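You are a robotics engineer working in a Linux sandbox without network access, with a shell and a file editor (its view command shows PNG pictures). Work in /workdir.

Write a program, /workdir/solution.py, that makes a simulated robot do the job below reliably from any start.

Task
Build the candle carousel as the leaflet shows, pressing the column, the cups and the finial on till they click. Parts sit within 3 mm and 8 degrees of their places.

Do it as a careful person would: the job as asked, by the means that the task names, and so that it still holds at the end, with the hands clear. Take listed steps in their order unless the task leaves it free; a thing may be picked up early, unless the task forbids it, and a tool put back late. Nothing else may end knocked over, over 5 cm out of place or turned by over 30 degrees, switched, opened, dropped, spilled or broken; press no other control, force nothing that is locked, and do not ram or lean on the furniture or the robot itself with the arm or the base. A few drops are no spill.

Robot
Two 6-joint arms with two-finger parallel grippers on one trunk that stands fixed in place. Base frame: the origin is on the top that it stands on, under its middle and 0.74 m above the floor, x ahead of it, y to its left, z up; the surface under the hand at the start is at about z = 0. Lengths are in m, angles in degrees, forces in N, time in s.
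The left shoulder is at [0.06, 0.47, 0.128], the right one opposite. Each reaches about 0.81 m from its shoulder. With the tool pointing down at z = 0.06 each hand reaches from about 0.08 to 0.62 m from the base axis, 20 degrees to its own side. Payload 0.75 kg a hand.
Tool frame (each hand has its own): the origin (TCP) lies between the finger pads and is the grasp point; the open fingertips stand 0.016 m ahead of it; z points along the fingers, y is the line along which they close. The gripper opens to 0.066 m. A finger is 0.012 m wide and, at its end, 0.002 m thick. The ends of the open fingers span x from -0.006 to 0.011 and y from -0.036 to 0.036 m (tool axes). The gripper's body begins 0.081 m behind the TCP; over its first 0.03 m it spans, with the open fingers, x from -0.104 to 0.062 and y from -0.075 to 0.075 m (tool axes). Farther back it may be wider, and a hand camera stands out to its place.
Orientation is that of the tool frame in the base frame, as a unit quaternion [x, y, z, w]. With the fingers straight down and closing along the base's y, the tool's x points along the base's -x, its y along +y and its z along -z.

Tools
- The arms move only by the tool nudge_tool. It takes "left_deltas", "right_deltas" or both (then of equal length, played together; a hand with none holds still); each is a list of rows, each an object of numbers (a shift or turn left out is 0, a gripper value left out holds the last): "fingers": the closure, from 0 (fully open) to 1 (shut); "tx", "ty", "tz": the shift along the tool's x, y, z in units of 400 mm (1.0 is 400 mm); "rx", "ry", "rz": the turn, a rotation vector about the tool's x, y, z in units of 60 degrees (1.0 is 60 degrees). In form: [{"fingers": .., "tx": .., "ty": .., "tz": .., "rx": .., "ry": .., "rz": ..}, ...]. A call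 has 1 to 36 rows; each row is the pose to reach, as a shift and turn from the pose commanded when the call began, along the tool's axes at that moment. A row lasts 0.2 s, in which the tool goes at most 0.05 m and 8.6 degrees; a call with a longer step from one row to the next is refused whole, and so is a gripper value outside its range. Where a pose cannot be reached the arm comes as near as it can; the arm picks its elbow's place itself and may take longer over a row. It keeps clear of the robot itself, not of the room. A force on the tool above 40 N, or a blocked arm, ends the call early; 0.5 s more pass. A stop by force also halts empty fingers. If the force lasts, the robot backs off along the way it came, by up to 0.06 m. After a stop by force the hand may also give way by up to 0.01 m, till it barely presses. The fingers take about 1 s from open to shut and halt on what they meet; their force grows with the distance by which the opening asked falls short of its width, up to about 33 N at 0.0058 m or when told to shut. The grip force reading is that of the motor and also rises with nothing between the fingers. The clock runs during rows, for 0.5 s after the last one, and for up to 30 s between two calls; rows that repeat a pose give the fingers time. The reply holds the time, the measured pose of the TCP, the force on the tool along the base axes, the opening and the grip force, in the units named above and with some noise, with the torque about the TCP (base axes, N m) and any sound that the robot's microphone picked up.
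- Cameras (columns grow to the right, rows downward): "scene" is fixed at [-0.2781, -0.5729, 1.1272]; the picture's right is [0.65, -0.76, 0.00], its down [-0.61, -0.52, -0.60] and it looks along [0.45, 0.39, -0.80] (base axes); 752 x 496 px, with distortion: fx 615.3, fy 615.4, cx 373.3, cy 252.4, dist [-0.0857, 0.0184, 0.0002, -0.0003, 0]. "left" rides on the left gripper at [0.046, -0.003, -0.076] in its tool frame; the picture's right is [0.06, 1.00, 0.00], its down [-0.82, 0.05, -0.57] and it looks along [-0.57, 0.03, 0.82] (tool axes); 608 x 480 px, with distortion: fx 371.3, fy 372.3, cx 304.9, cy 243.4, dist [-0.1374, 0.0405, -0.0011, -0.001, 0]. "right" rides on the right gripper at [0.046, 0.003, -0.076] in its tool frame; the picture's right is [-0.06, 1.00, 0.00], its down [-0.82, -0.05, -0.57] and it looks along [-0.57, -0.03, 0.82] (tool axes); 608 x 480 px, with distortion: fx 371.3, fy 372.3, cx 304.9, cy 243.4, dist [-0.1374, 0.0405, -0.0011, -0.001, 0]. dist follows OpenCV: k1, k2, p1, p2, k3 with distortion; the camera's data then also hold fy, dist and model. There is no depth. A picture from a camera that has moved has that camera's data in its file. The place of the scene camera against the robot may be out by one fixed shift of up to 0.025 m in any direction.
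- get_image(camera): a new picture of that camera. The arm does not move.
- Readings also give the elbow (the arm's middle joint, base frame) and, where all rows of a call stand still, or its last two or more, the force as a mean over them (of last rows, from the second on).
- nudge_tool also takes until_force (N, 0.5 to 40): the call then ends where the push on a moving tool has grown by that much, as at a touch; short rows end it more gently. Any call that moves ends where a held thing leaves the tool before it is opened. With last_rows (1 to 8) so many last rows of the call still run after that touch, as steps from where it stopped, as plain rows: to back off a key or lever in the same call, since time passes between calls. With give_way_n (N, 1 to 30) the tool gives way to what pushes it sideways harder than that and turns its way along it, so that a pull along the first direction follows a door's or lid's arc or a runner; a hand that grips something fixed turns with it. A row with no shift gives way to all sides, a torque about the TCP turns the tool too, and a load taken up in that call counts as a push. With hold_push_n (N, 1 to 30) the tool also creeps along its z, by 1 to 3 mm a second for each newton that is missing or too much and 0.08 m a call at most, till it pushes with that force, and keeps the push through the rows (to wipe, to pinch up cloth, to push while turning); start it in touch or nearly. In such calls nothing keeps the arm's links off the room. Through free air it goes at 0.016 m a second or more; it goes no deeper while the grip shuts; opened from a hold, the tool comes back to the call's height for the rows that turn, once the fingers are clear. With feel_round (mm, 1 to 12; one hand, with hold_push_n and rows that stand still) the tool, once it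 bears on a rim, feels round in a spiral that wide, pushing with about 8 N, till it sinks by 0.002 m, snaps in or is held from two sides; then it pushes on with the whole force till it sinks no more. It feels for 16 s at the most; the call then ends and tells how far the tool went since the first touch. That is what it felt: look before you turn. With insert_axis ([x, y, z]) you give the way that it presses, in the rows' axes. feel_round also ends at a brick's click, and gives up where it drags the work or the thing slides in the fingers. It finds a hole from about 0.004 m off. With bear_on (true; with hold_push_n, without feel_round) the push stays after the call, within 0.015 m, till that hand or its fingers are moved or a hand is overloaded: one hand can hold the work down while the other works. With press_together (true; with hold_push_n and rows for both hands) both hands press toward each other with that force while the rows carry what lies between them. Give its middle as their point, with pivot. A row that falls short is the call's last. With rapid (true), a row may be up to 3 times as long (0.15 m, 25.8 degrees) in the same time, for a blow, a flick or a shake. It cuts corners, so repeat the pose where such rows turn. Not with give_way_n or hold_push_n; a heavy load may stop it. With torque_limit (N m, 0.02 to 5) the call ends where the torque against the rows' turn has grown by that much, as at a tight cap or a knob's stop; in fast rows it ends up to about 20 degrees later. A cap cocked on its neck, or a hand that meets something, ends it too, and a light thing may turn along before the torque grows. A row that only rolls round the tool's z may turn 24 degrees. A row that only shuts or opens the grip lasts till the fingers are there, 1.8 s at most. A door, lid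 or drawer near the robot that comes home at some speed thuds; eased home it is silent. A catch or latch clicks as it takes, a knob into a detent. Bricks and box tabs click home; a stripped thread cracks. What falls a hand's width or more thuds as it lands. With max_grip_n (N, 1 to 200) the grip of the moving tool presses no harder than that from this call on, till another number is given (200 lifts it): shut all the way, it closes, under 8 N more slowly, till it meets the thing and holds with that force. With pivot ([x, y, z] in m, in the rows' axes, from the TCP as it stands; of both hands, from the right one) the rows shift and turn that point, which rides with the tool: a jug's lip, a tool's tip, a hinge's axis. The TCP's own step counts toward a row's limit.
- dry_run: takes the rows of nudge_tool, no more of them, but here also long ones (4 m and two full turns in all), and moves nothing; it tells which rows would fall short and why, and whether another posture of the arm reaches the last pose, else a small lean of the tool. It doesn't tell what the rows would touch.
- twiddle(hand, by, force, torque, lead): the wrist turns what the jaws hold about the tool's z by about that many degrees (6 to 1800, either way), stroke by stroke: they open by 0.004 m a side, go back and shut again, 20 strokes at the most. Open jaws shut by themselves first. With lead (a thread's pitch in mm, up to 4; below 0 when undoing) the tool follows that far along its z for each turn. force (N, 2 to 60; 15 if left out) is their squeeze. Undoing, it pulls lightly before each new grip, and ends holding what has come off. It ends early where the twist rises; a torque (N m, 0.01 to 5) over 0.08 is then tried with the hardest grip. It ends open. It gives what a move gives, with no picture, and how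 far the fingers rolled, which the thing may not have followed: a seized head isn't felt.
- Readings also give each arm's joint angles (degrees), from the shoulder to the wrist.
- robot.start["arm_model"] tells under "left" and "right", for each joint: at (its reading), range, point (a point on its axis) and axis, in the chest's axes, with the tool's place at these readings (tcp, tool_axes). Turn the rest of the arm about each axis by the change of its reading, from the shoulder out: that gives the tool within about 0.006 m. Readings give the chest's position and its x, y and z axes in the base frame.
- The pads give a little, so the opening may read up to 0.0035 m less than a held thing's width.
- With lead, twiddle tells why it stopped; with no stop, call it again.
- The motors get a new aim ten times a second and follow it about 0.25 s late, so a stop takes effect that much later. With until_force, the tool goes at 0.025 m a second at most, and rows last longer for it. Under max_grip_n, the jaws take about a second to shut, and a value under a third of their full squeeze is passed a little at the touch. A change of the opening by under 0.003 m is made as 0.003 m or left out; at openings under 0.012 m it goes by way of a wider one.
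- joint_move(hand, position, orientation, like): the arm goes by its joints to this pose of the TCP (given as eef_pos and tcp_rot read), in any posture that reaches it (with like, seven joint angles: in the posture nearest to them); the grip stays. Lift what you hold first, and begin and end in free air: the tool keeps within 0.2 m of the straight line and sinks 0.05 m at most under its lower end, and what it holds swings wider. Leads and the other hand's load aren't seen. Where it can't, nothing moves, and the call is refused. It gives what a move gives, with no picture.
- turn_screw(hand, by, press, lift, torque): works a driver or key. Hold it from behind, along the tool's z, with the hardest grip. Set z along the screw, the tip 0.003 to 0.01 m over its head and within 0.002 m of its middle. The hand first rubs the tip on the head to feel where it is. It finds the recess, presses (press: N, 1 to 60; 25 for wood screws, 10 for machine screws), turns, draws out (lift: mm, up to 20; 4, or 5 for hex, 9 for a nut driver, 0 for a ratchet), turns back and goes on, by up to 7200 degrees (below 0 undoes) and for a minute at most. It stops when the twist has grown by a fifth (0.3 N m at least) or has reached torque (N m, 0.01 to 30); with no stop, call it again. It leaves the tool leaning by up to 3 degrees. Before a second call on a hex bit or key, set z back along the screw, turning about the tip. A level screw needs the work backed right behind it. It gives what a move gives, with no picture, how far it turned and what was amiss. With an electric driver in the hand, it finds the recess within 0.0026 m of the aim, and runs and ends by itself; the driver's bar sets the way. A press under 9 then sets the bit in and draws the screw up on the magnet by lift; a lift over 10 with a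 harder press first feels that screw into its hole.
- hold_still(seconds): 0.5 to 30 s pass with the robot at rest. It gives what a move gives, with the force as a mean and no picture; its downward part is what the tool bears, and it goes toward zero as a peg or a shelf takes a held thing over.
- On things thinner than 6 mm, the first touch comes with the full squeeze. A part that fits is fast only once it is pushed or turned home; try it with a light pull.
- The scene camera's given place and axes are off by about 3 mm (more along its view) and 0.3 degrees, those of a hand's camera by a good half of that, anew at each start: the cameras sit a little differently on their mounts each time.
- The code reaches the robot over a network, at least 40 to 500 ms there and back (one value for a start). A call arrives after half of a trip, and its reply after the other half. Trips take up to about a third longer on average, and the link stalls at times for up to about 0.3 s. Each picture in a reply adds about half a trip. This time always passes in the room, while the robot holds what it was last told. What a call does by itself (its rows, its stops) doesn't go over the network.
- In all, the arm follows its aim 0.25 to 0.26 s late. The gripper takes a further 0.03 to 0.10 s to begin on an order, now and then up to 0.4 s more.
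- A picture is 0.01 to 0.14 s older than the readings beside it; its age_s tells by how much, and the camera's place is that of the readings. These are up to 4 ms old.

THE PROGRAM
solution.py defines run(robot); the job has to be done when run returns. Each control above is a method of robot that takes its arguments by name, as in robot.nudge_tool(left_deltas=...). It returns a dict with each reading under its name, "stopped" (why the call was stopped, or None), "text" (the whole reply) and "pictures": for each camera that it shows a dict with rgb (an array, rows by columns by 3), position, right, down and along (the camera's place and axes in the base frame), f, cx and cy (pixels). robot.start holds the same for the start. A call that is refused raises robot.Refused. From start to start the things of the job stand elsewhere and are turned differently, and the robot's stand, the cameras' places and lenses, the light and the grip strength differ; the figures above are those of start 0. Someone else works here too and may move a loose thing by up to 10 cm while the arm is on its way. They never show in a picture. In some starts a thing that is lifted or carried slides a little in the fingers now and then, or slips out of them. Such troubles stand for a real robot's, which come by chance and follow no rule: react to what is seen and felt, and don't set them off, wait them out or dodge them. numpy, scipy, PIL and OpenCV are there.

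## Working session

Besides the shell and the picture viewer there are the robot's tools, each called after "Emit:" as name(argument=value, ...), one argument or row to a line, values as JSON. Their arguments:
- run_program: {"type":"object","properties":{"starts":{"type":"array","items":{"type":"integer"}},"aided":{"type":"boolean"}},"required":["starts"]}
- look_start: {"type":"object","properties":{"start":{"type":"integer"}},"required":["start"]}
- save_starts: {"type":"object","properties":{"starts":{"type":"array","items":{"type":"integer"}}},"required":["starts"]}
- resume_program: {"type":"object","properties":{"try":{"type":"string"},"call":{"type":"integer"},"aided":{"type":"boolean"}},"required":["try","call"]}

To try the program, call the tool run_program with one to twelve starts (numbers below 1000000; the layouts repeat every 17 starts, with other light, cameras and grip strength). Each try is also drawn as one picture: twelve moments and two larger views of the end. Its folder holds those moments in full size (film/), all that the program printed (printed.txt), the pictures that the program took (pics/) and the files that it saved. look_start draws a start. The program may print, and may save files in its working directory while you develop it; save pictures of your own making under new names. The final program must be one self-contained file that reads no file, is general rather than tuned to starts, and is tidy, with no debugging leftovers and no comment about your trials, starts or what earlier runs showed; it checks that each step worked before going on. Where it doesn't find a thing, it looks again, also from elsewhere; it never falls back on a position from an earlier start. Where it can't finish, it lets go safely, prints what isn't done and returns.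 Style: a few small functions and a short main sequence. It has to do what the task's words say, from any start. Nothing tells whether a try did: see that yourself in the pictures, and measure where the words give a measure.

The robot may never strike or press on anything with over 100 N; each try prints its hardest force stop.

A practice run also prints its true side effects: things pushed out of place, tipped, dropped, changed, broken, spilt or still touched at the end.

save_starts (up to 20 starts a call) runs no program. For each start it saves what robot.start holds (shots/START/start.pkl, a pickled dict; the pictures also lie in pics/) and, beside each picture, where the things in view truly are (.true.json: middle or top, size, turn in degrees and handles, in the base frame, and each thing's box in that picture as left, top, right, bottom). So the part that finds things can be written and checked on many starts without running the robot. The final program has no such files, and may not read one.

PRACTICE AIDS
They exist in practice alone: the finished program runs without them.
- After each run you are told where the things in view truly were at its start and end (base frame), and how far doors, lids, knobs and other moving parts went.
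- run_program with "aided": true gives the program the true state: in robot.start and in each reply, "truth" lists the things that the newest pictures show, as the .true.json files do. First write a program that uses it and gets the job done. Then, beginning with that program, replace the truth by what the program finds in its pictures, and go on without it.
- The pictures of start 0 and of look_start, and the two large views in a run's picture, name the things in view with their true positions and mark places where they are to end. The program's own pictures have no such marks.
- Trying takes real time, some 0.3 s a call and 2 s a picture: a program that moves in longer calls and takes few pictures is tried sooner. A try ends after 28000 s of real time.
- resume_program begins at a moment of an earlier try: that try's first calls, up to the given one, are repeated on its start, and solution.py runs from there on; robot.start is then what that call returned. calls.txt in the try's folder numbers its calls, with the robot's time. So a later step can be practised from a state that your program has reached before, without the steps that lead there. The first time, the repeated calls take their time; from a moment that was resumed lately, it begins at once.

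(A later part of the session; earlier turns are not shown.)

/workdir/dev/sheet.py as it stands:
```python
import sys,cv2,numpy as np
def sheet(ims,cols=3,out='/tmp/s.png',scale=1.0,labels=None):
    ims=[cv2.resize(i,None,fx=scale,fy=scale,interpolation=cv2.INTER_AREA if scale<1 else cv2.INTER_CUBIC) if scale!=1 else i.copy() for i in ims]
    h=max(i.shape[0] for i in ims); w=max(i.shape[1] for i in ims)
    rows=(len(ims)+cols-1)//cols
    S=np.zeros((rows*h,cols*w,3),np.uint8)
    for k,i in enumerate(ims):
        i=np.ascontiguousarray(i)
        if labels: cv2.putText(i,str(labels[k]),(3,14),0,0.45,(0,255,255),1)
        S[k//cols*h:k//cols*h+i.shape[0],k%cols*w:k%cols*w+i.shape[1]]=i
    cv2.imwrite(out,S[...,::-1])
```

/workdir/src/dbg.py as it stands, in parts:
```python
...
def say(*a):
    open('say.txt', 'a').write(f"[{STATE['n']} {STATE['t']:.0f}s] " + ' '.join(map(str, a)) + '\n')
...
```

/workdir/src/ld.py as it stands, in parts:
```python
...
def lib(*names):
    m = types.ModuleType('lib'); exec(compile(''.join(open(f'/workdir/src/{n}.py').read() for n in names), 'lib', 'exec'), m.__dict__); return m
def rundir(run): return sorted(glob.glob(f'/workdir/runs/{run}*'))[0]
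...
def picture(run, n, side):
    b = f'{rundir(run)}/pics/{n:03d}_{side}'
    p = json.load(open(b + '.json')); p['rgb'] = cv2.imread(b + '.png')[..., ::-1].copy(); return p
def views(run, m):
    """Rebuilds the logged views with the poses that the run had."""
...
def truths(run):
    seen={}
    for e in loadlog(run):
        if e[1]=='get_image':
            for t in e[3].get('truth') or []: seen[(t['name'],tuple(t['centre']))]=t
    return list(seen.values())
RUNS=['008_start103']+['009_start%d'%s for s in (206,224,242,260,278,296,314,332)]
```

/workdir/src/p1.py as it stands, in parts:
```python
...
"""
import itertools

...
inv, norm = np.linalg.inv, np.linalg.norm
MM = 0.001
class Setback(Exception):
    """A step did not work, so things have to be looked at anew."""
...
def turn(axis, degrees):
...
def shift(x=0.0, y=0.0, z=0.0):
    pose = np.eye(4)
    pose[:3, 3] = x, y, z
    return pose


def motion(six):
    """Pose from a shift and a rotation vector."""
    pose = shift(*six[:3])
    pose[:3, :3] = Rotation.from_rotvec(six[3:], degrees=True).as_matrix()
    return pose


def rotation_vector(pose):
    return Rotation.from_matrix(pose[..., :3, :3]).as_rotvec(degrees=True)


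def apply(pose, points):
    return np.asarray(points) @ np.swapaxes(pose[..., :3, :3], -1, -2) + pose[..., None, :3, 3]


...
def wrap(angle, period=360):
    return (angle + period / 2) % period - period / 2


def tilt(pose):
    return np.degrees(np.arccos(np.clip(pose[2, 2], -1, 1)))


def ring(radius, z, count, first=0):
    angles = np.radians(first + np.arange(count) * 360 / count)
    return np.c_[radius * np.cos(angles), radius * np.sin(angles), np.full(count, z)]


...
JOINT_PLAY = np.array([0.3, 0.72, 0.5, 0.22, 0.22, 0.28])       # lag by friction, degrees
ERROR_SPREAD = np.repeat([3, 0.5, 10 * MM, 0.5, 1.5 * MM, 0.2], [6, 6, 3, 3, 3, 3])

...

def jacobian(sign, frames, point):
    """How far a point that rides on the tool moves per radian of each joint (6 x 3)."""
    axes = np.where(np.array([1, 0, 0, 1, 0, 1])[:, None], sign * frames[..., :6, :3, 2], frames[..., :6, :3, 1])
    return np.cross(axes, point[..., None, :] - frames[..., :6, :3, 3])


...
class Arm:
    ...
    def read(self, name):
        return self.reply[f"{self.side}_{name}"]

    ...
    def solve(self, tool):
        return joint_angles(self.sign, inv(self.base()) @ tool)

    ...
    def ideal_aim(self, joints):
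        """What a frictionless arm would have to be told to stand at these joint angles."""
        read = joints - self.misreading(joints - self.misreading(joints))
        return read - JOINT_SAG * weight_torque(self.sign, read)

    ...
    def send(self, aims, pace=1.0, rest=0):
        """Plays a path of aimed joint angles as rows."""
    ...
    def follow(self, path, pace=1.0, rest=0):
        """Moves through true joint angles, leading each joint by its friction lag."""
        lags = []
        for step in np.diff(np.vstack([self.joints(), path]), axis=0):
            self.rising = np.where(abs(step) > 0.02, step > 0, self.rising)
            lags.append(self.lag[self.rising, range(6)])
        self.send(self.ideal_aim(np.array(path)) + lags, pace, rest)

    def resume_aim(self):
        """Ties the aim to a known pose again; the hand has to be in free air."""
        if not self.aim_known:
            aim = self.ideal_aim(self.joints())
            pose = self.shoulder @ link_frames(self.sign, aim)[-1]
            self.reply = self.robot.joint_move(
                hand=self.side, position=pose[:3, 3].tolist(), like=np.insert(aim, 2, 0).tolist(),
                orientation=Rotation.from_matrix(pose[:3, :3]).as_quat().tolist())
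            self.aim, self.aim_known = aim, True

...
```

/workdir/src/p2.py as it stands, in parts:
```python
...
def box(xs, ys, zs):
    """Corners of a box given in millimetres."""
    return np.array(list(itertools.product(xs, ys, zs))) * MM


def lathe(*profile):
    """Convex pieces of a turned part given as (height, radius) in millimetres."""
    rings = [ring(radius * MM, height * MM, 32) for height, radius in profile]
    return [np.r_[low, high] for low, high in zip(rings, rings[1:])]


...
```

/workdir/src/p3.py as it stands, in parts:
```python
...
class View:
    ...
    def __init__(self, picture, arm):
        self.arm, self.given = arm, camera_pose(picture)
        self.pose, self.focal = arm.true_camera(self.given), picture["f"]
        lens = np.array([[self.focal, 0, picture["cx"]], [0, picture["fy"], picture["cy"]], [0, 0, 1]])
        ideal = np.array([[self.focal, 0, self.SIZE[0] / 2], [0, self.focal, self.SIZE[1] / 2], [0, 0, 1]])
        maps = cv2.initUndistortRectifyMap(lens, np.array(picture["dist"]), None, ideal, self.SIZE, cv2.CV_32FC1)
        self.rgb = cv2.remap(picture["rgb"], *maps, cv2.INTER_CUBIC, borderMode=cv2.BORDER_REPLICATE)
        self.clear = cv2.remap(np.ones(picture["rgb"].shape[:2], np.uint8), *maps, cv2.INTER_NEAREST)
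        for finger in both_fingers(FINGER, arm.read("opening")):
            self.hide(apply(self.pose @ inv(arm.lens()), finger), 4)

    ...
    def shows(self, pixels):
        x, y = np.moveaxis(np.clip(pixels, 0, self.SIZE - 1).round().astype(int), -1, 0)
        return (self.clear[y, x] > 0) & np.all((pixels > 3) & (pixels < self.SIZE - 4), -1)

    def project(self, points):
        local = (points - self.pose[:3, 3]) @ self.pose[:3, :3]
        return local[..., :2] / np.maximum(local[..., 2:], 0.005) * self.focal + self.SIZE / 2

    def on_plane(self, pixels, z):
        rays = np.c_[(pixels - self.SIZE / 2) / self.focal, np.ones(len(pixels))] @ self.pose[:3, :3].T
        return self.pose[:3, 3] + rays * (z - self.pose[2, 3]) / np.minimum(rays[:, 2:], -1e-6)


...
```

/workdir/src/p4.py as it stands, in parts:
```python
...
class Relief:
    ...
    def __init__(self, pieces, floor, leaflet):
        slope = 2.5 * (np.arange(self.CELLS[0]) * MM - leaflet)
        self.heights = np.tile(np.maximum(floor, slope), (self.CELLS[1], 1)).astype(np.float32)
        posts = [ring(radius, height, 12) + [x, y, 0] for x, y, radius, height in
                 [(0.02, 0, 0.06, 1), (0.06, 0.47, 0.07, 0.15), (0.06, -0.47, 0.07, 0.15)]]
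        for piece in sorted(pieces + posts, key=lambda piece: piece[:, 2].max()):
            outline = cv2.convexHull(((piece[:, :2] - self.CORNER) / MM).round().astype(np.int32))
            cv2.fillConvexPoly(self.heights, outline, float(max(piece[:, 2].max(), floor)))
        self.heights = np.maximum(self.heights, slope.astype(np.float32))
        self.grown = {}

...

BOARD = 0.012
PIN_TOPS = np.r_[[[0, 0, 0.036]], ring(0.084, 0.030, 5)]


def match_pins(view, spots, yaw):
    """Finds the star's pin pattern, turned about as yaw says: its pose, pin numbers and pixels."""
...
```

```bash
cd /workdir/src; cat >> p2.py <<'EOF'


def patch(radius, height):
    return ring(radius * MM, height * MM, 24)


@dataclass(eq=False)
class Kind:
    """What one kind of part looks like, in a frame at the middle of its seat with z up."""
    name: str
    colour: tuple                                   # hue, saturation and brightness ranges
    body: list                                      # convex pieces of that colour
    trim: list = field(default_factory=list)        # convex pieces of other colours
    bright: list = field(default_factory=list)      # flat patches that show brighter than their rim
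    dark: list = field(default_factory=list)        # flat patches that show darker than their rim
    period: float = 0                               # turn after which it looks the same; 0 if round
    rests: tuple = ((0, 0),)                        # tilt and height of the ways in which it may lie

    def __post_init__(self):
        self.pieces = self.body + self.trim
        self.corners = np.concatenate(self.pieces)
        self.middle = (np.concatenate(self.body).min(0) + np.concatenate(self.body).max(0)) / 2


BOARD = 0.012
PIN_TOPS = np.r_[[[0, 0, 0.036]], ring(0.084, 0.030, 5)]
HUB_HOLES = [turn("z", 30 + 60 * k) @ shift(0.031, 0, 0.0175) for k in range(6)]
WALNUT = (10, 27, 0.4, 1, 0.12)
STAR_POINT = np.concatenate([box((x,), (-y, y), (21,)) for x, y in [(0, 0), (50.1, 36.4), (107, 14.8), (113.8, 5.9)]])
BLADE = np.concatenate([box((x,), (-y, y), (-1, 1)) for x, y in [(5.5, 6.3), (74.8, 22.4), (80.2, 19), (85.6, 6)]])

STAR = Kind("star base", WALNUT, [apply(turn("z", 72 * k), STAR_POINT) for k in range(5)],
            bright=[patch(4 if k == 0 else 3, 0) + top for k, top in enumerate(PIN_TOPS)], period=72)
COLUMN = Kind("column", (25, 41, 0.42, 0.85, 0.3),
              lathe((0, 21), (9.7, 21), (16, 15), (26.3, 9.2), (49.8, 12.5), (85.5, 8.5), (133.7, 8.5),
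                    (139.4, 10.4), (146.2, 5.4)),
              lathe((146.2, 1.5), (175.8, 1.5), (180, 0.3)), rests=((94.4, 0),))
CUP = Kind("cup", (15, 65, 0.55, 1, 0.2),
           lathe((0, 10.9), (12, 10.9)) + lathe((12, 19), (13.5, 19)) + lathe((13.5, 10.3), (29, 10.3)),
           dark=[patch(8.4, 29)], rests=((0, 0), (58, 0)))
CANDLE = Kind("candle", (-12, 9, 0.5, 1, 0.25), lathe((0, 7), (62, 7), (70, 2)), lathe((70, 1), (78, 1)),
              rests=((0, 0.008),))
HUB = Kind("hub", WALNUT, lathe((0, 41.7), (17, 41.7)) + lathe((17, 9), (34, 9)), lathe((34, 3), (42, 3)),
           bright=[patch(3, 42)], dark=[apply(hole, box((-3.6, 3.6), (-3.6, 3.6), (-1,))) for hole in HUB_HOLES],
           period=60)
VANE = Kind("vane", (38, 65, 0.15, 0.52, 0.6),
            [box((-5.5, 5.5), (-5.5, 5.5), (0, 24)), apply(shift(z=0.0084) @ turn("x", 28), BLADE)],
            [box((-3.2, 3.2), (-3.2, 3.2), (-16, 0))], period=360, rests=((0, 0.011),))
FINIAL = Kind("finial", (41, 62, 0.5, 1, 0.5), lathe((0, 9.1), (9.3, 9.2), (16.4, 11.2), (20.8, 10.9), (44.1, 1.2)),
              rests=((82.6, 0),))
EOF
sed -i 's/^import itertools$/import itertools\nfrom dataclasses import dataclass, field/' p1.py
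python - <<'EOF'
s=open('p4.py').read()
s=s.replace('''BOARD = 0.012
PIN_TOPS = np.r_[[[0, 0, 0.036]], ring(0.084, 0.030, 5)]


''','')
open('p4.py','w').write(s)
s=open('p3.py').read()
s=s.replace('''        for finger in both''','''        smooth = cv2.GaussianBlur(self.rgb, (0, 0), 0.7).astype(np.float32) / 255
        self.lab = cv2.cvtColor(smooth, cv2.COLOR_RGB2LAB) * np.float32([0.4, 1, 1])
        self.hsv = cv2.cvtColor(smooth, cv2.COLOR_RGB2HSV)
        for finger in both''')
s=s.replace('''    def project(''','''    def likeness(self, kind):
        """How much each pixel has the colour of that kind of part, from 0 to 1."""
        hue_low, hue_high, pale, vivid, dim = kind.colour
        hue, saturation, value = wrap(self.hsv[..., 0]), self.hsv[..., 1], self.hsv[..., 2]
        inside = [(hue - hue_low) / 6, (hue_high - hue) / 6, (saturation - pale) / 0.15,
                  (vivid - saturation) / 0.15 + (vivid == 1), (value - dim) / 0.15]
        return np.clip(np.min(inside, axis=0) + 0.5, 0, 1).astype(np.float32)

    def project(''')
s+='''

def sample(image, pixels):
    pixels = pixels.astype(np.float32)
    return cv2.remap(image, pixels[..., 0], pixels[..., 1], cv2.INTER_LINEAR, borderMode=cv2.BORDER_REPLICATE)


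def outline(view, pose, pieces, gap=3.0):
    """Points on the rim that these convex pieces show together, with its outward normals in the picture."""
    points, normals, hulls = [np.zeros((0, 3))], [np.zeros((0, 2))], []
    for piece in pieces:
        corners = apply(pose, piece)
        pixels = np.clip(view.project(corners), -2000, 2000)
        starts = cv2.convexHull(pixels.astype(np.float32), returnPoints=False).ravel()
        ends = np.roll(starts, -1)
        sides = pixels[ends] - pixels[starts]
        lengths = norm(sides, axis=1) + 1e-9
        outward = sides[:, ::-1] * [1, -1] / lengths[:, None]
        hulls.append((outward, (outward * pixels[starts]).sum(1)))
        along = np.arange(gap / 2, lengths.sum(), gap)
        side = np.searchsorted(lengths.cumsum(), along)
        rest = ((lengths.cumsum()[side] - along) / lengths[side])[:, None]
        points.append(corners[starts[side]] * rest + corners[ends[side]] * (1 - rest))
        normals.append(outward[side])
    points, normals = np.concatenate(points), np.concatenate(normals)
    beyond = view.project(points) + 0.7 * normals
    free = np.ones(len(points), bool)
    for outward, offsets in hulls:
        free &= (beyond @ outward.T - offsets).max(1) > 0
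    return points[free], normals[free]


def find_edges(view, likeness, points, normals, polarity, reach):
    """How far out the best edge lies from each outline point, in pixels, and how strong it is."""
    offsets = np.arange(-reach - 2, reach + 2.1, 0.5)
    lines = view.project(points)[:, None] + normals[:, None] * offsets[:, None]
    colours, alike, offsets = sample(view.lab, lines), sample(likeness, lines), offsets[2:-2]
    change = colours[:, :-4] - colours[:, 4:]
    strength = np.maximum(polarity * change[..., 0], 0) if polarity else norm(change, axis=2)
    favour = np.exp(-0.4 * (offsets / reach) ** 2) * (1 if polarity else 1 + 0.8 * (alike[:, :-4] - alike[:, 4:]))
    best, rows = np.clip((strength * favour).argmax(1), 2, len(offsets) - 3), np.arange(len(points))
    before, peak, after = (strength[rows, best + step] for step in (-2, 0, 2))
    return offsets[best] + np.clip(0.5 * (before - after) / np.minimum(before - 2 * peak + after, -1e-6), -1, 1), peak


def fit_pose(views, kind, pose, spread, frame=None, reaches=(8, 5, 3, 2, 2), mark_weight=1):
    """Fits a part's outline to the pictures; gives its pose, the share of the outline found and of it in view.

    spread tells how far the pose may be out: shifts in millimetres and turns in degrees about the frame's axes."""
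    frame = shift(*apply(pose, [kind.middle])[0]) if frame is None else frame
    spread, state = np.array(spread) * [MM, MM, MM, 1, 1, 1], np.zeros(7)
    likenesses = [view.likeness(kind) for view in views]

    def posed(values):
        return frame @ motion(values[:6] * spread) @ inv(frame) @ pose

    for reach in reaches:
        current, rows, total = posed(state), [], 1
        nudges = np.array([posed(state + 0.01 * unit) for unit in np.eye(7)[:6]]) @ inv(current)
        for (view, likeness), (pieces, polarity) in itertools.product(
                zip(views, likenesses), [(kind.pieces, 0), (kind.bright, 1), (kind.dark, -1)]):
            points, normals = outline(view, current, pieces)
            shown, total = view.shows(view.project(points)), total + len(points)
            points, normals = points[shown], normals[shown]
            if len(points):
                gaps, strengths = find_edges(view, likeness, points, normals, polarity, reach)
                slopes = ((view.project(apply(nudges, points)) - view.project(points)) * normals).sum(2).T / 0.01
                weights = (strengths > 2.5) * (mark_weight if polarity else 1)
                rows.append(np.c_[slopes, np.full(len(gaps), 0.3 * (polarity == 0)), gaps, weights])
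        if not rows:
            return pose, 0, 0
        slopes, gaps, weights = np.split(np.concatenate(rows), [7, 8], axis=1)
        gaps, weights, step = gaps[:, 0] - slopes[:, 6] * state[6], weights[:, 0], np.zeros(7)
        for width in np.linspace(reach, 0.4 * reach, 5):
            trust = weights / (1 + ((gaps - slopes @ step) / width) ** 2) ** 2 / (0.7 * reach) ** 2
            step = np.linalg.solve(slopes.T * trust @ slopes + np.eye(7), slopes.T * trust @ gaps - state)
        state += step
    found = (abs(gaps - slopes @ step) < 1) & (weights > 0)
    return posed(state), found.mean(), len(found) / total


def resting_poses(kind):
    """The ways in which a part may lie with its middle over the origin."""
    for lean, height in kind.rests:
        for yaw in np.arange(0, 360 if lean else kind.period or 1, 10):
            pose = turn("z", yaw) @ turn("y", lean) @ shift(*-kind.middle)
            yield shift(z=height - apply(pose, kind.corners)[:, 2].min()) @ pose


def guesses(view, kind, floor):
    """Rough poses at which the part's outline encloses its colour, the best first."""
    likeness, found = view.likeness(kind), []
    patches = cv2.morphologyEx(((likeness > 0.5) & (view.clear > 0)).astype(np.uint8), cv2.MORPH_OPEN, np.ones((3, 3)))
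    count, labels, stats, centres = cv2.connectedComponentsWithStats(cv2.dilate(patches, np.ones((5, 5))))
    rests = list(resting_poses(kind))
    for label in 1 + np.flatnonzero(stats[1:, 4] > 250):
        seeds = np.argwhere(labels[::3, ::3] == label)[:, ::-1] * 3.0
        for rest in rests:
            height = floor + apply(rest, [kind.middle])[0, 2]
            centre = view.on_plane(centres[[label]], height)[0]
            if norm(centre - view.pose[:3, 3]) > 0.55:
                break
            points, normals = outline(view, shift(*centre[:2], floor) @ rest, kind.body)
            picks = np.linspace(0, len(points) - 1, 40).astype(int)
            rim = seeds[:, None] + view.project(points[picks]) - centres[label]
            shown = view.shows(rim)
            contrast = sample(likeness, rim - 3 * normals[picks]) - sample(likeness, rim + 4 * normals[picks])
            scores = (contrast * shown).sum(1) / np.maximum(shown.sum(1), 32)
            for best in np.argsort(-scores)[:30]:
                if scores[best] > 0.35:
                    found.append((scores[best], shift(*view.on_plane(seeds[[best]], height)[0, :2], floor) @ rest))
    return distinct(kind, found)


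def distinct(kind, scored):
    """Of (score, pose) pairs, the best ones that do not lie on each other."""
    kept = []
    for score, pose in sorted(scored, key=lambda pair: -pair[0]):
        if all(norm(apply(pose - other, [kind.middle])[0, :2]) > 0.025 for _, other in kept):
            kept.append((score, pose))
    return kept
'''
open('p3.py','w').write(s)
EOF
cat >> ld.py <<'EOF'
def overlay(m,v,kind,pose,im=None,col=(0,80,255)):
    im=v.rgb.copy() if im is None else im
    for P in (kind.pieces,kind.bright,kind.dark):
        for u in v.project(m.outline(v,pose,P,4)[0]): cv2.circle(im,(int(u[0]*8),int(u[1]*8)),6,col,-1,cv2.LINE_AA,3)
    return im
def zoom(m,v,items,centre,half,out=300):
    uv=v.project(np.array(centre)); r=half/np.linalg.norm(np.array(centre)-v.pose[:3,3])*v.focal; s=out/2/r
    A=np.array([[s,0,out/2-s*uv[0]],[0,s,out/2-s*uv[1]]]); im=cv2.warpAffine(v.rgb,A,(out,out),flags=cv2.INTER_CUBIC)
    for kind,pose in items:
        for P in (kind.pieces,kind.bright,kind.dark):
            U=v.project(m.outline(v,pose,P,max(1.5,6/s))[0])
            for u,ok in zip(U@A[:,:2].T+A[:,2],v.shows(U)):
                if abs(u).max()<5000: cv2.circle(im,(int(u[0]*8),int(u[1]*8)),7,(0,80,255) if ok else (120,120,160),-1,cv2.LINE_AA,3)
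    return im
def toframe(m,r):
    import re
    s=[t for t in truths(r) if t['name']=='star base'][0]['centre']; s=np.array([s[0]-.01,s[1],.012])
    l=open(rundir(r)+'/say.txt').readline(); p=np.array(re.search(r'\] \[(.*?)\]',l).group(1).split(),float)/1000; yaw=float(re.search(r'yaw (\S+)',l).group(1))
    return m.shift(*p)@m.turn('z',yaw)@m.shift(*-s)
EOF
sed -i 's/m = types.ModuleType(.lib.); exec/m = types.ModuleType("lib"); sys.modules["lib"] = m; exec/' ld.py
cat > t5.py <<'EOF'
from ld import *
import time
m=lib('p1','p2','p3','p4'); r=RUNS[int(sys.argv[1])]; V=views(r,m); X=np.linalg.inv(toframe(m,r)); vs=[V[k] for k in range(len(V)-12,len(V))]
for kind in [m.COLUMN,m.CUP,m.CANDLE,m.HUB,m.VANE,m.FINIAL]:
    t=time.time(); out=[]
    for k,v in enumerate(vs):
        for s,p in m.guesses(v,kind,0.01)[:8]:
            p,q,vis=m.fit_pose([v],kind,p,[5,5,3,4,4,8]); c=m.apply(X@p,[kind.middle])[0]*1000
            out.append((c.round(),k,s,q,vis,m.tilt(p)))
    print(kind.name,round(time.time()-t,1),'s')
    while out:
        c=out[0][0]; g=[o for o in out if np.linalg.norm(o[0]-c)<20]; out=[o for o in out if np.linalg.norm(o[0]-c)>=20]
        print('  ',c,' '.join(f'{o[1]}:{o[2]*100:.0f}/{o[3]*100:.0f}/{o[4]*100:.0f}' for o in g),round(g[0][5]))
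EOF
python t5.py 4
```

```text
column 5.6 s
   [289. 270.  26.] 0:59/31/76 2:42/30/92 96
   [289. 248.  28.] 0:50/32/91 2:55/33/99 92
   [288. 296.  25.] 0:48/47/61 2:61/36/77 96
   [289. 214.  28.] 0:41/23/99 2:42/27/89 91
   [506. -34.  26.] 1:66/100/55 7:76/100/67 8:41/94/46 96
   [383. 299.  27.] 1:43/35/75 2:36/31/99 3:45/31/99 95
   [490.   5.  25.] 1:43/34/81 93
   [309. 246.  26.] 1:42/35/79 94
   [417. 314.  25.] 1:37/30/81 3:36/29/99 95
   [289. 327.  26.] 2:43/37/60 4:42/38/56 95
   [319. 325.  26.] 2:39/30/70 3:39/33/69 5:44/23/62 94
   [384. 325.  25.] 2:35/26/97 3:42/25/99 97
   [419. 288.  26.] 5:38/31/58 92
   [ 384. -284.   27.] 7:46/29/77 8:42/33/72 9:48/31/99 10:41/31/77 96
   [499. -13.  26.] 7:41/27/79 95
   [ 383. -315.   26.] 7:40/34/57 9:41/23/99 95
   [ 385. -254.   26.] 7:38/27/94 9:37/25/99 92
   [517. -66.  27.] 7:37/23/56 93
   [548. -85.  27.] 7:36/26/61 95
   [ 415. -282.   26.] 9:44/30/99 92
   [ 418. -304.   26.] 10:35/19/88 11:38/33/76 93
cup 7.2 s
   [413. 235.  28.] 0:62/31/99 1:51/26/99 57
   [360. -86.  24.] 0:49/38/99 1:54/38/99 6:50/41/86 7:49/27/99 8:45/35/68 9:60/84/35 3
   [293. 183.  27.] 0:44/26/98 1:55/25/99 3:39/19/93 7:52/28/74 58
   [358. 101.  27.] 0:43/32/86 3:64/38/84 6:36/32/99 59
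   [250.  65.  24.] 0:38/40/99 2:41/38/99 1
   [249. -50.  27.] 0:37/35/99 58
   [ 325. -162.   25.] 1:98/92/80 6:100/96/99 7:68/75/99 9:46/36/99 1
   [411. 292.  27.] 1:59/21/99 2:42/25/98 58
   [410. 364.  28.] 1:50/41/58 2:36/22/98 60
   [314. 266.  28.] 1:49/22/99 2:49/28/99 58
   [422.   6.  24.] 1:48/36/99 0
   [297. 313.  28.] 2:50/28/99 56
   [313. 215.  28.] 2:41/18/99 56
   [510. 189.  27.] 3:57/20/89 57
   [414. 272.  27.] 3:50/23/99 58
   [412. 341.  27.] 3:42/29/99 58
   [563. 106.  27.] 3:41/43/65 54
   [311. 351.  28.] 3:41/22/99 4:41/25/99 5:39/17/99 59
   [392. 301.  28.] 3:40/19/99 56
   [370. 515.  28.] 4:40/38/99 5:40/36/99 57
   [287. 593.  27.] 5:43/19/99 58
   [325. 535.  27.] 5:43/35/99 59
   [405. 572.  29.] 5:42/27/99 56
   [271. 615.  27.] 5:40/25/79 57
   [ 314. -236.   25.] 6:100/96/99 7:100/96/99 8:81/38/99 11:64/49/61 2
   [ 170. -292.   23.] 6:89/86/99 8:46/40/99 10:36/30/99 11:54/37/53 2
   [ 198. -211.   28.] 6:79/42/99 7:62/86/53 8:90/42/99 9:71/60/99 10:80/30/99 11:43/92/28 55
   [174. -80.  28.] 6:38/40/71 8:57/45/99 60
   [ 411. -278.   28.] 7:55/28/99 8:35/19/99 9:41/25/99 59
   [ 411. -342.   28.] 7:53/32/77 9:49/20/99 58
   [481.  24.  27.] 7:51/22/99 59
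   [ 457. -104.   27.] 8:42/38/99 59
   [ 474. -150.   27.] 8:39/30/99 59
   [525. -68.  28.] 9:35/32/96 59
   [ 481. -103.   28.] 9:35/24/99 58
   [ 410. -309.   27.] 10:39/17/99 58
candle 0.6 s
   [302. 196.  53.] 0:76/77/98 1:72/76/99 2:71/98/98 3:80/94/89 1
   [302. 239.  54.] 0:49/69/99 1:67/97/51 1:48/67/77 2:77/96/98 1
   [306. 299.  54.] 0:44/97/39 2:69/94/98 2
   [308. 261.  51.] 0:39/62/86 2
   [288. 211.  52.] 1:41/47/99 2
   [304. 331.  53.] 2:75/88/98 4:66/100/98 5:66/78/99 6
   [293. 383.  53.] 3:62/81/61 4:69/100/98 5:63/84/66 1
   [306. 367.  55.] 3:41/48/75 7
   [296. 277.  53.] 5:73/68/80 4
hub 0.9 s
   [394. 539.  26.] 4:35/24/99 5:43/26/99 3
   [ 468. -130.   25.] 7:84/68/71 8:97/94/99 9:100/81/100 1
vane 3.1 s
   [444. 247.  47.] 0:54/81/65 1:59/86/67 2:74/88/99 3:93/95/99 2
   [443. 309.  47.] 1:50/86/59 2:86/86/93 3:73/93/99 4:60/88/65 5:79/92/99 1
   [445. 372.  46.] 2:75/86/77 3:69/88/99 4:66/95/99 5:70/100/99 3
   [471. 252.  47.] 2:46/37/77 1
   [475. 318.  48.] 2:46/55/59 1
   [469. 381.  47.] 2:36/59/49 3
   [418. 375.  49.] 4:41/42/99 2
   [385. 339.  48.] 4:37/50/77 5:45/41/99 1
   [394. 310.  48.] 5:44/41/90 1
   [ 444. -231.   46.] 6:62/87/80 7:70/88/75 8:66/90/99 8:43/32/99 9:96/99/99 10:48/100/42 3
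   [ 443. -294.   47.] 7:58/82/68 8:79/91/99 9:87/96/99 10:84/88/99 11:75/97/99 2
   [ 463. -290.   47.] 8:49/40/89 9:35/27/99 10:47/35/77 1
   [ 416. -226.   48.] 8:41/38/99 2
   [ 416. -288.   48.] 8:38/22/99 10:36/26/99 1
   [ 441. -355.   48.] 9:83/91/99 10:84/92/99 11:51/100/99 3
   [ 469. -350.   48.] 10:46/33/84 2
   [ 414. -350.   49.] 10:44/34/99 11:37/39/99 3
   [ 382. -285.   47.] 10:41/44/87 11:44/39/92 11:37/32/68 2
   [ 388. -333.   48.] 11:40/29/99 5
finial 0.8 s
   [ 320. -154.   24.] 1:36/41/99 6:54/29/98 82
   [515. 180.  22.] 2:52/100/98 3:95/100/98 83
   [ 314. -229.   23.] 7:40/32/98 8:59/28/98 11:54/42/66 82
   [ 175. -289.   22.] 8:48/30/98 82
   [181. -96.  22.] 8:43/40/98 82
   [ 178. -309.   22.] 11:45/51/64 83
```

```bash
rm -f /tmp/a.png; cd /workdir/src; cat > t6.py <<'EOF'
from ld import *
m=lib('p1','p2','p3','p4'); r='009_start314'; V=views(r,m); X=toframe(m,r); ims=[]
def top(v,z,x0,x1,y0,y1,s=2):
    x,y=np.meshgrid(np.arange(x0,x1,1/s),np.arange(y0,y1,1/s)); P=np.stack([x,y,np.full_like(x,z)],-1)/1000
    im=m.sample(v.rgb,v.project(P@X[:3,:3].T+X[:3,3]))
    for a in range(x0,x1,20):
        for b in range(y0,y1,20): cv2.circle(im,((a-x0)*s,(b-y0)*s),3 if a%100==0 or b%100==0 else 1,(0,0,255),-1)
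    return im
n=len(V)
ims=[top(V[n-10],39,260,460,140,420),top(V[n-9],39,260,460,140,420),top(V[n-11],0,460,660,-100,180)]
sheet(ims,3,'/tmp/a.png')
# leaflet plane by photo-consistency
vs=[V[k] for k in range(n)]; res=[]
G=[cv2.GaussianBlur(v.rgb[...,1].astype(np.float32),(0,0),2) for v in vs]
for x0 in range(520,580,3):
  for ang in range(40,85,3):
    s,y=np.meshgrid(np.arange(20,120,3),np.arange(-100,120,3)); P=np.stack([x0+s*np.cos(np.radians(ang)),y,s*np.sin(np.radians(ang))],-1)/1000@X[:3,:3].T+X[:3,3]
    U=[v.project(P) for v in vs]; A=np.array([m.sample(g,u) for g,u in zip(G,U)]); W=np.array([v.shows(u) for v,u in zip(vs,U)])
    mu=(A*W).sum(0)/np.maximum(W.sum(0),1); res.append((mu[W.sum(0)>3].std(),x0,ang))
print(sorted(res)[::-1][:4])
EOF
python t6.py
```

```text
[(np.float64(48.183217180371116), 544, 61), (np.float64(48.174310921308646), 547, 64), (np.float64(48.1188921262797), 544, 64), (np.float64(48.072358510129945), 541, 58)]
```

View /tmp/a.png

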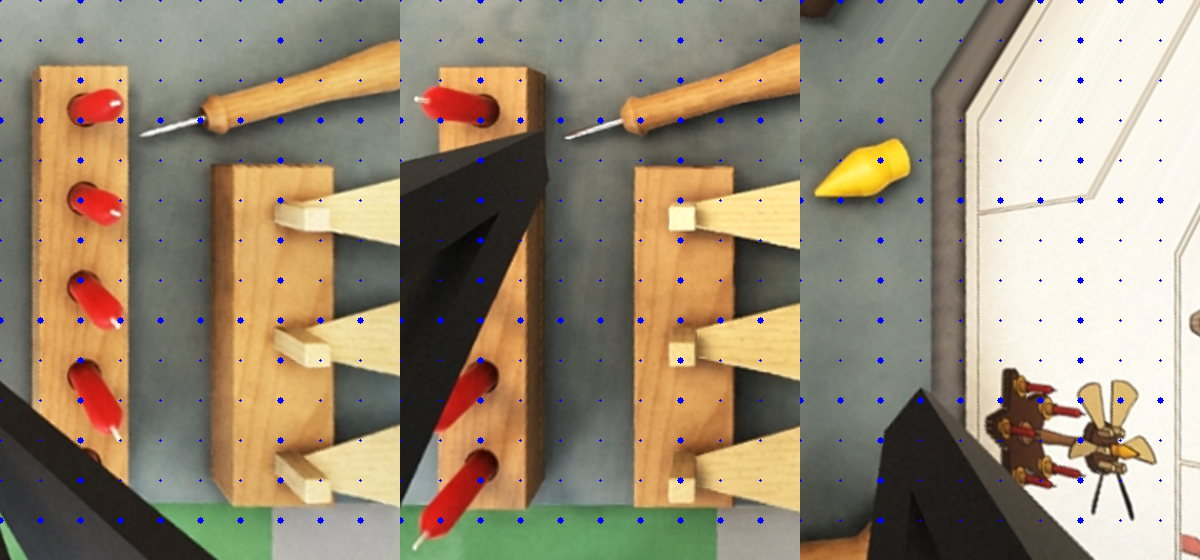

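```bash
cd /workdir/src; python - <<'EOF'
s=open('p1.py').read()
s=s.replace('''ERROR_SPREAD =''','''JOINT_GIVE = np.array([1.3, 0.22, 0.25, 1.1, 0.37, 1.5])        # degrees per N m of outer load
ERROR_SPREAD =''')
s=s.replace('''def jacobian(sign, frames, point):
    """How far a point that rides on the tool moves per radian of each joint (6 x 3)."""
    axes = np.where(np.array([1, 0, 0, 1, 0, 1])[:, None], sign * frames[..., :6, :3, 2], frames[..., :6, :3, 1])
    return np.cross(axes, point[..., None, :] - frames[..., :6, :3, 3])
''','''def joint_axes(sign, frames):
    return np.where(np.array([1, 0, 0, 1, 0, 1])[:, None], sign * frames[..., :6, :3, 2], frames[..., :6, :3, 1])


def jacobian(sign, frames, point):
    """How far a point that rides on the tool moves per radian of each joint (6 x 3)."""
    return np.cross(joint_axes(sign, frames), point[..., None, :] - frames[..., :6, :3, 3])
''')
s=s.replace('''    def resume_aim(self):''','''    def glide(self, goal, pace=0.5):
        """Moves the tool straight to a pose."""
        start = self.tool()
        change = np.r_[(inv(start) @ goal)[:3, 3], rotation_vector(inv(start) @ goal)]
        shares = np.linspace(0, 1, int(norm(change[:3]) / 0.01) + 2)[1:]
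        path = self.solve(start @ np.array([motion(share * change) for share in shares]))
        if np.isnan(path).any():
            raise Setback(f"the {self.side} arm does not reach that far")
        self.follow(path, pace, rest=1)

    def correct(self, goal, point, free=True):
        """One step toward a tool pose, by as few joints as serve to bring this point of the tool there."""
        joints = self.joints()
        frames, wanted = self.frames(joints), self.solve(goal) - joints
        effect = np.c_[np.radians(jacobian(self.sign, frames, apply(frames[-1], [point])[0])) * [1, 1, 0.6] / MM,
                       0.4 * joint_axes(self.sign, frames)]
        options = []
        for moving in map(np.array, itertools.product((False, True), repeat=6)):
            steps = np.linalg.lstsq(effect.T * moving, wanted @ effect, rcond=1e-3)[0]
            doubt = moving * np.where((steps > 0) == self.rising, 0.07, 0.12) * norm(effect, axis=1)
            options.append((norm(np.r_[(wanted - steps) @ effect, doubt]), moving, steps * moving))
        _, moving, steps = min(options, key=lambda option: option[0])
        self.rising = np.where(moving, steps > 0, self.rising)
        self.send(self.ideal_aim(joints + steps) + self.lag[self.rising, range(6)] * np.where(moving, 1, 0.6), rest=1)
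        if free:
            lag = np.clip(self.aim - self.ideal_aim(self.joints()), -1.5, 1.5)
            self.lag[self.rising, range(6)] += moving * 0.7 * (lag - self.lag[self.rising, range(6)])

    def settle(self, goal, point=(0, 0, 0), within=0.5 * MM):
        """Corrects till this point of the tool stands where the goal puts it."""
        for _ in range(10):
            tool = self.tool()
            miss = (apply(goal, [point]) - apply(tool, [point]))[0]
            if norm(miss * [1, 1, 0.5]) < within and norm(rotation_vector(inv(tool) @ goal)) < 1.2:
                return
            self.correct(goal, point)

    def push(self, goal, point, force):
        """Aims at a tool pose and beyond it, so that this point of the tool bears straight down."""
        joints = self.solve(goal)
        levers = jacobian(self.sign, self.frames(joints), apply(goal, [point])[0])[:, 2]
        self.rising = np.where(abs(levers) > 0.02, levers < 0, self.rising)
        self.send(self.ideal_aim(joints) + self.lag[self.rising, range(6)] - JOINT_GIVE * levers * force, 0.3, rest=1)

    def resume_aim(self):''')
open('p1.py','w').write(s)
s=open('p4.py').read()
s=s.replace('slope = 2.5 *','slope = 1.9 *')
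open('p4.py','w').write(s)
s=open('p3.py').read()
s=s.replace('''    return distinct(kind, found)
''','''    return distinct(kind, found, 0.8)
''')
a=s.index('def distinct')
s=s[:a]+'''def distinct(kind, scored, alike=-2):
    """Of (score, pose) pairs, the best ones that lie apart or whose axes are less alike than this."""
    kept = []
    for score, pose in sorted(scored, key=lambda pair: -pair[0]):
        if all(norm(apply(pose - other, [kind.middle])[0, :2]) > 0.025 or pose[:3, 2] @ other[:3, 2] < alike
               for _, other in kept):
            kept.append((score, pose))
    return kept


def find_parts(views, kind):
    """Poses of the parts of one kind that these pictures show, the surest first."""
    spread, found, poses = [6, 6, 5, 8, 8, 12], [], []
    for view in views:
        for score, guess in guesses(view, kind, 0.009)[:14]:
            pose, share, shown = fit_pose([view], kind, guess, spread)
            if share > 0.6 and shown > 0.55:
                found.append((share * shown + 0.3 * score, pose))
    for _, pose in distinct(kind, found):
        seeing = [view for view in views if view.shows(view.project(apply(pose, kind.corners))).mean() > 0.55]
        pose, share, _ = fit_pose(seeing, kind, pose, spread, reaches=(10, 8, 5, 3, 2, 2))
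        if share > 0.55:
            poses.append((share, pose))
    return [pose for _, pose in distinct(kind, poses)]
'''
open('p3.py','w').write(s)
EOF
cat > t7.py <<'EOF'
from ld import *
import time
m=lib('p1','p2','p3','p4'); out={}
for r in RUNS[int(sys.argv[1])::2]:
    V=views(r,m); X=np.linalg.inv(toframe(m,r)); vs=[V[k] for k in range(len(V)-12,len(V))]; T=truths(r); t=time.time(); line=r
    for kind in [m.STAR,m.COLUMN,m.CUP,m.CANDLE,m.HUB,m.VANE,m.FINIAL]:
        P=m.find_parts(vs,kind); line+=f'\n  {kind.name} {len(P)}: '; out[r,kind.name]=P
        for p in P:
            c=m.apply(X@p,[(kind.corners.min(0)+kind.corners.max(0))/2])[0]*1000
            d=sorted([c-np.array(t_['centre'])*1000 for t_ in T if kind.name in t_['name']],key=np.linalg.norm)
            line+=(str(d[0].round().astype(int).tolist()).replace(' ','') if d and np.linalg.norm(d[0])<25 else '?'+str(c.round()))+f'{m.tilt(p):.0f} '
    print(line.replace('\n',' |'),round(time.time()-t))
pickle.dump(out,open(f'/tmp/found{sys.argv[1]}.pkl','wb'))
EOF
export OMP_NUM_THREADS=1; python t7.py 0 > /tmp/o0 & python t7.py 1 > /tmp/o1; wait; cat /tmp/o0 /tmp/o1
```

```text
008_start103 |  star base 1: [-1,0,3]0  |  column 1: [-1,-1,1]94  |  cup 4: ?[ 322. -386.   26.]0 ?[ 291. -215.   26.]1 [-1,-1,-1]1 [-1,-1,0]1  |  candle 5: [-1,-1,1]0 [0,0,-1]1 [0,-1,1]0 [-1,-1,1]0 [-3,-3,2]9  |  hub 1: [-1,0,-1]1  |  vane 6: [0,-1,-2]4 [0,0,1]3 [0,-1,1]4 [0,-1,1]3 [0,-1,-2]4 [0,-1,-2]4  |  finial 1: ?[503.  -2.  26.]83  28
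009_start224 |  star base 1: [-1,0,3]0  |  column 1: [-1,0,1]94  |  cup 4: [-1,0,0]1 [-1,0,0]1 [-1,0,0]0 ?[ 272. -411.   27.]1  |  candle 5: [-1,3,-1]7 [0,0,1]1 [0,0,1]0 [-1,1,-2]3 [-1,0,1]1  |  hub 0:  |  vane 6: [-1,0,1]3 [-1,0,1]3 [0,0,0]3 [0,0,1]3 [-1,0,0]3 [0,0,1]3  |  finial 1: ?[ 326. -278.   25.]83  21
009_start260 |  star base 1: [-1,0,2]0  |  column 0:  |  cup 3: [-1,-1,-1]1 [-2,0,0]1 [-2,0,0]1  |  candle 5: [0,0,1]0 [-1,0,1]0 [0,0,1]1 [-1,0,0]0 [1,1,0]5  |  hub 1: [-2,-1,1]0  |  vane 6: [0,1,0]3 [0,0,0]3 [0,1,1]3 [-3,-1,1]4 [-1,-1,0]4 [-3,-1,1]4  |  finial 1: ?[512. 180.  25.]83  28
009_start296 |  star base 1: [-1,-1,2]0  |  column 1: [-1,-1,1]95  |  cup 5: [1,-2,4]0 ?[ 319. -402.   27.]3 [0,0,0]1 ?[ 172. -359.   14.]0 [0,-1,0]0  |  candle 5: [0,0,1]3 [-1,0,1]0 [-1,0,2]0 [-1,0,1]0 [-1,0,1]0  |  hub 1: [0,0,1]1  |  vane 6: [0,0,1]3 [0,0,1]3 [0,0,1]3 [0,0,0]3 [1,-1,1]3 [2,0,0]2  |  finial 1: ?[474.  60.  24.]84  30
009_start332 |  star base 1: [-1,0,3]0  |  column 1: [0,0,2]94  |  cup 5: [-1,-1,0]1 [-1,0,0]1 ?[ 252. -157.   27.]1 [-1,0,-1]0 [-1,0,-1]1  |  candle 5: [-1,0,1]0 [-1,0,1]0 [0,1,1]4 [-1,0,1]1 [0,0,1]1  |  hub 1: [-1,0,1]1  |  vane 6: [-1,0,0]3 [-1,0,0]3 [0,0,0]3 [-1,0,0]3 [0,0,1]4 [0,0,1]4  |  finial 1: ?[ 350. -159.   25.]83  32
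009_start206 |  star base 1: [-1,0,2]0  |  column 1: [0,0,0]95  |  cup 5: [0,0,1]0 ?[ 317. -432.   28.]6 [0,-1,0]1 ?[ 191. -186.   15.]1 ?[ 182. -265.   15.]1  |  candle 4: [2,0,0]3 [1,0,1]1 [-1,0,-1]0 [-1,0,-1]0  |  hub 1: [0,0,2]1  |  vane 6: [0,1,-1]3 [1,1,-1]3 [0,0,0]3 [1,0,0]2 [2,-1,2]3 [2,0,1]3  |  finial 1: ?[501.  30.  24.]84  26
009_start242 |  star base 1: [-1,0,3]0  |  column 1: [-1,0,2]95  |  cup 5: [-1,0,1]1 [-1,0,0]0 ?[170. -57.  15.]1 ?[ 272. -148.   27.]1 ?[ 328. -406.   19.]43  |  candle 5: [-1,1,1]2 [-1,0,-2]0 [-1,0,1]1 [-1,2,1]5 [-2,0,0]1  |  hub 1: [-1,0,0]0  |  vane 6: [-1,0,0]3 [-1,0,0]3 [-1,0,0]3 [-1,1,0]3 [-1,0,0]4 [-1,1,0]3  |  finial 1: ?[376. 186.  25.]85  22
009_start278 |  star base 1: [-1,0,3]0  |  column 1: [-1,0,1]94  |  cup 4: [-1,0,0]1 ?[ 323. -259.   27.]1 ?[ 262. -113.   27.]1 [-1,-1,0]59  |  candle 5: [-1,0,1]1 [-1,0,1]0 [-1,0,1]0 [0,1,0]6 [-1,0,0]1  |  hub 1: [-1,0,1]0  |  vane 6: [-1,0,0]3 [-1,0,1]3 [-1,0,0]3 [0,0,1]3 [0,0,1]3 [-1,0,1]2  |  finial 1: ?[378. -61.  25.]83  27
009_start314 |  star base 1: [-1,0,2]0  |  column 1: [-1,0,1]95  |  cup 5: [0,-1,-1]1 [0,0,0]1 [0,-1,-1]1 [0,-1,-1]1 ?[ 174. -174.   14.]0  |  candle 5: [0,1,0]4 [-2,0,0]0 [-1,0,0]2 [-1,0,0]0 [-1,0,0]0  |  hub 1: [0,0,0]0  |  vane 6: [0,0,-1]3 [-1,0,0]3 [-1,0,1]3 [0,0,-1]3 [0,0,0]3 [-1,1,0]3  |  finial 1: ?[484.  -8.  24.]83  27
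```

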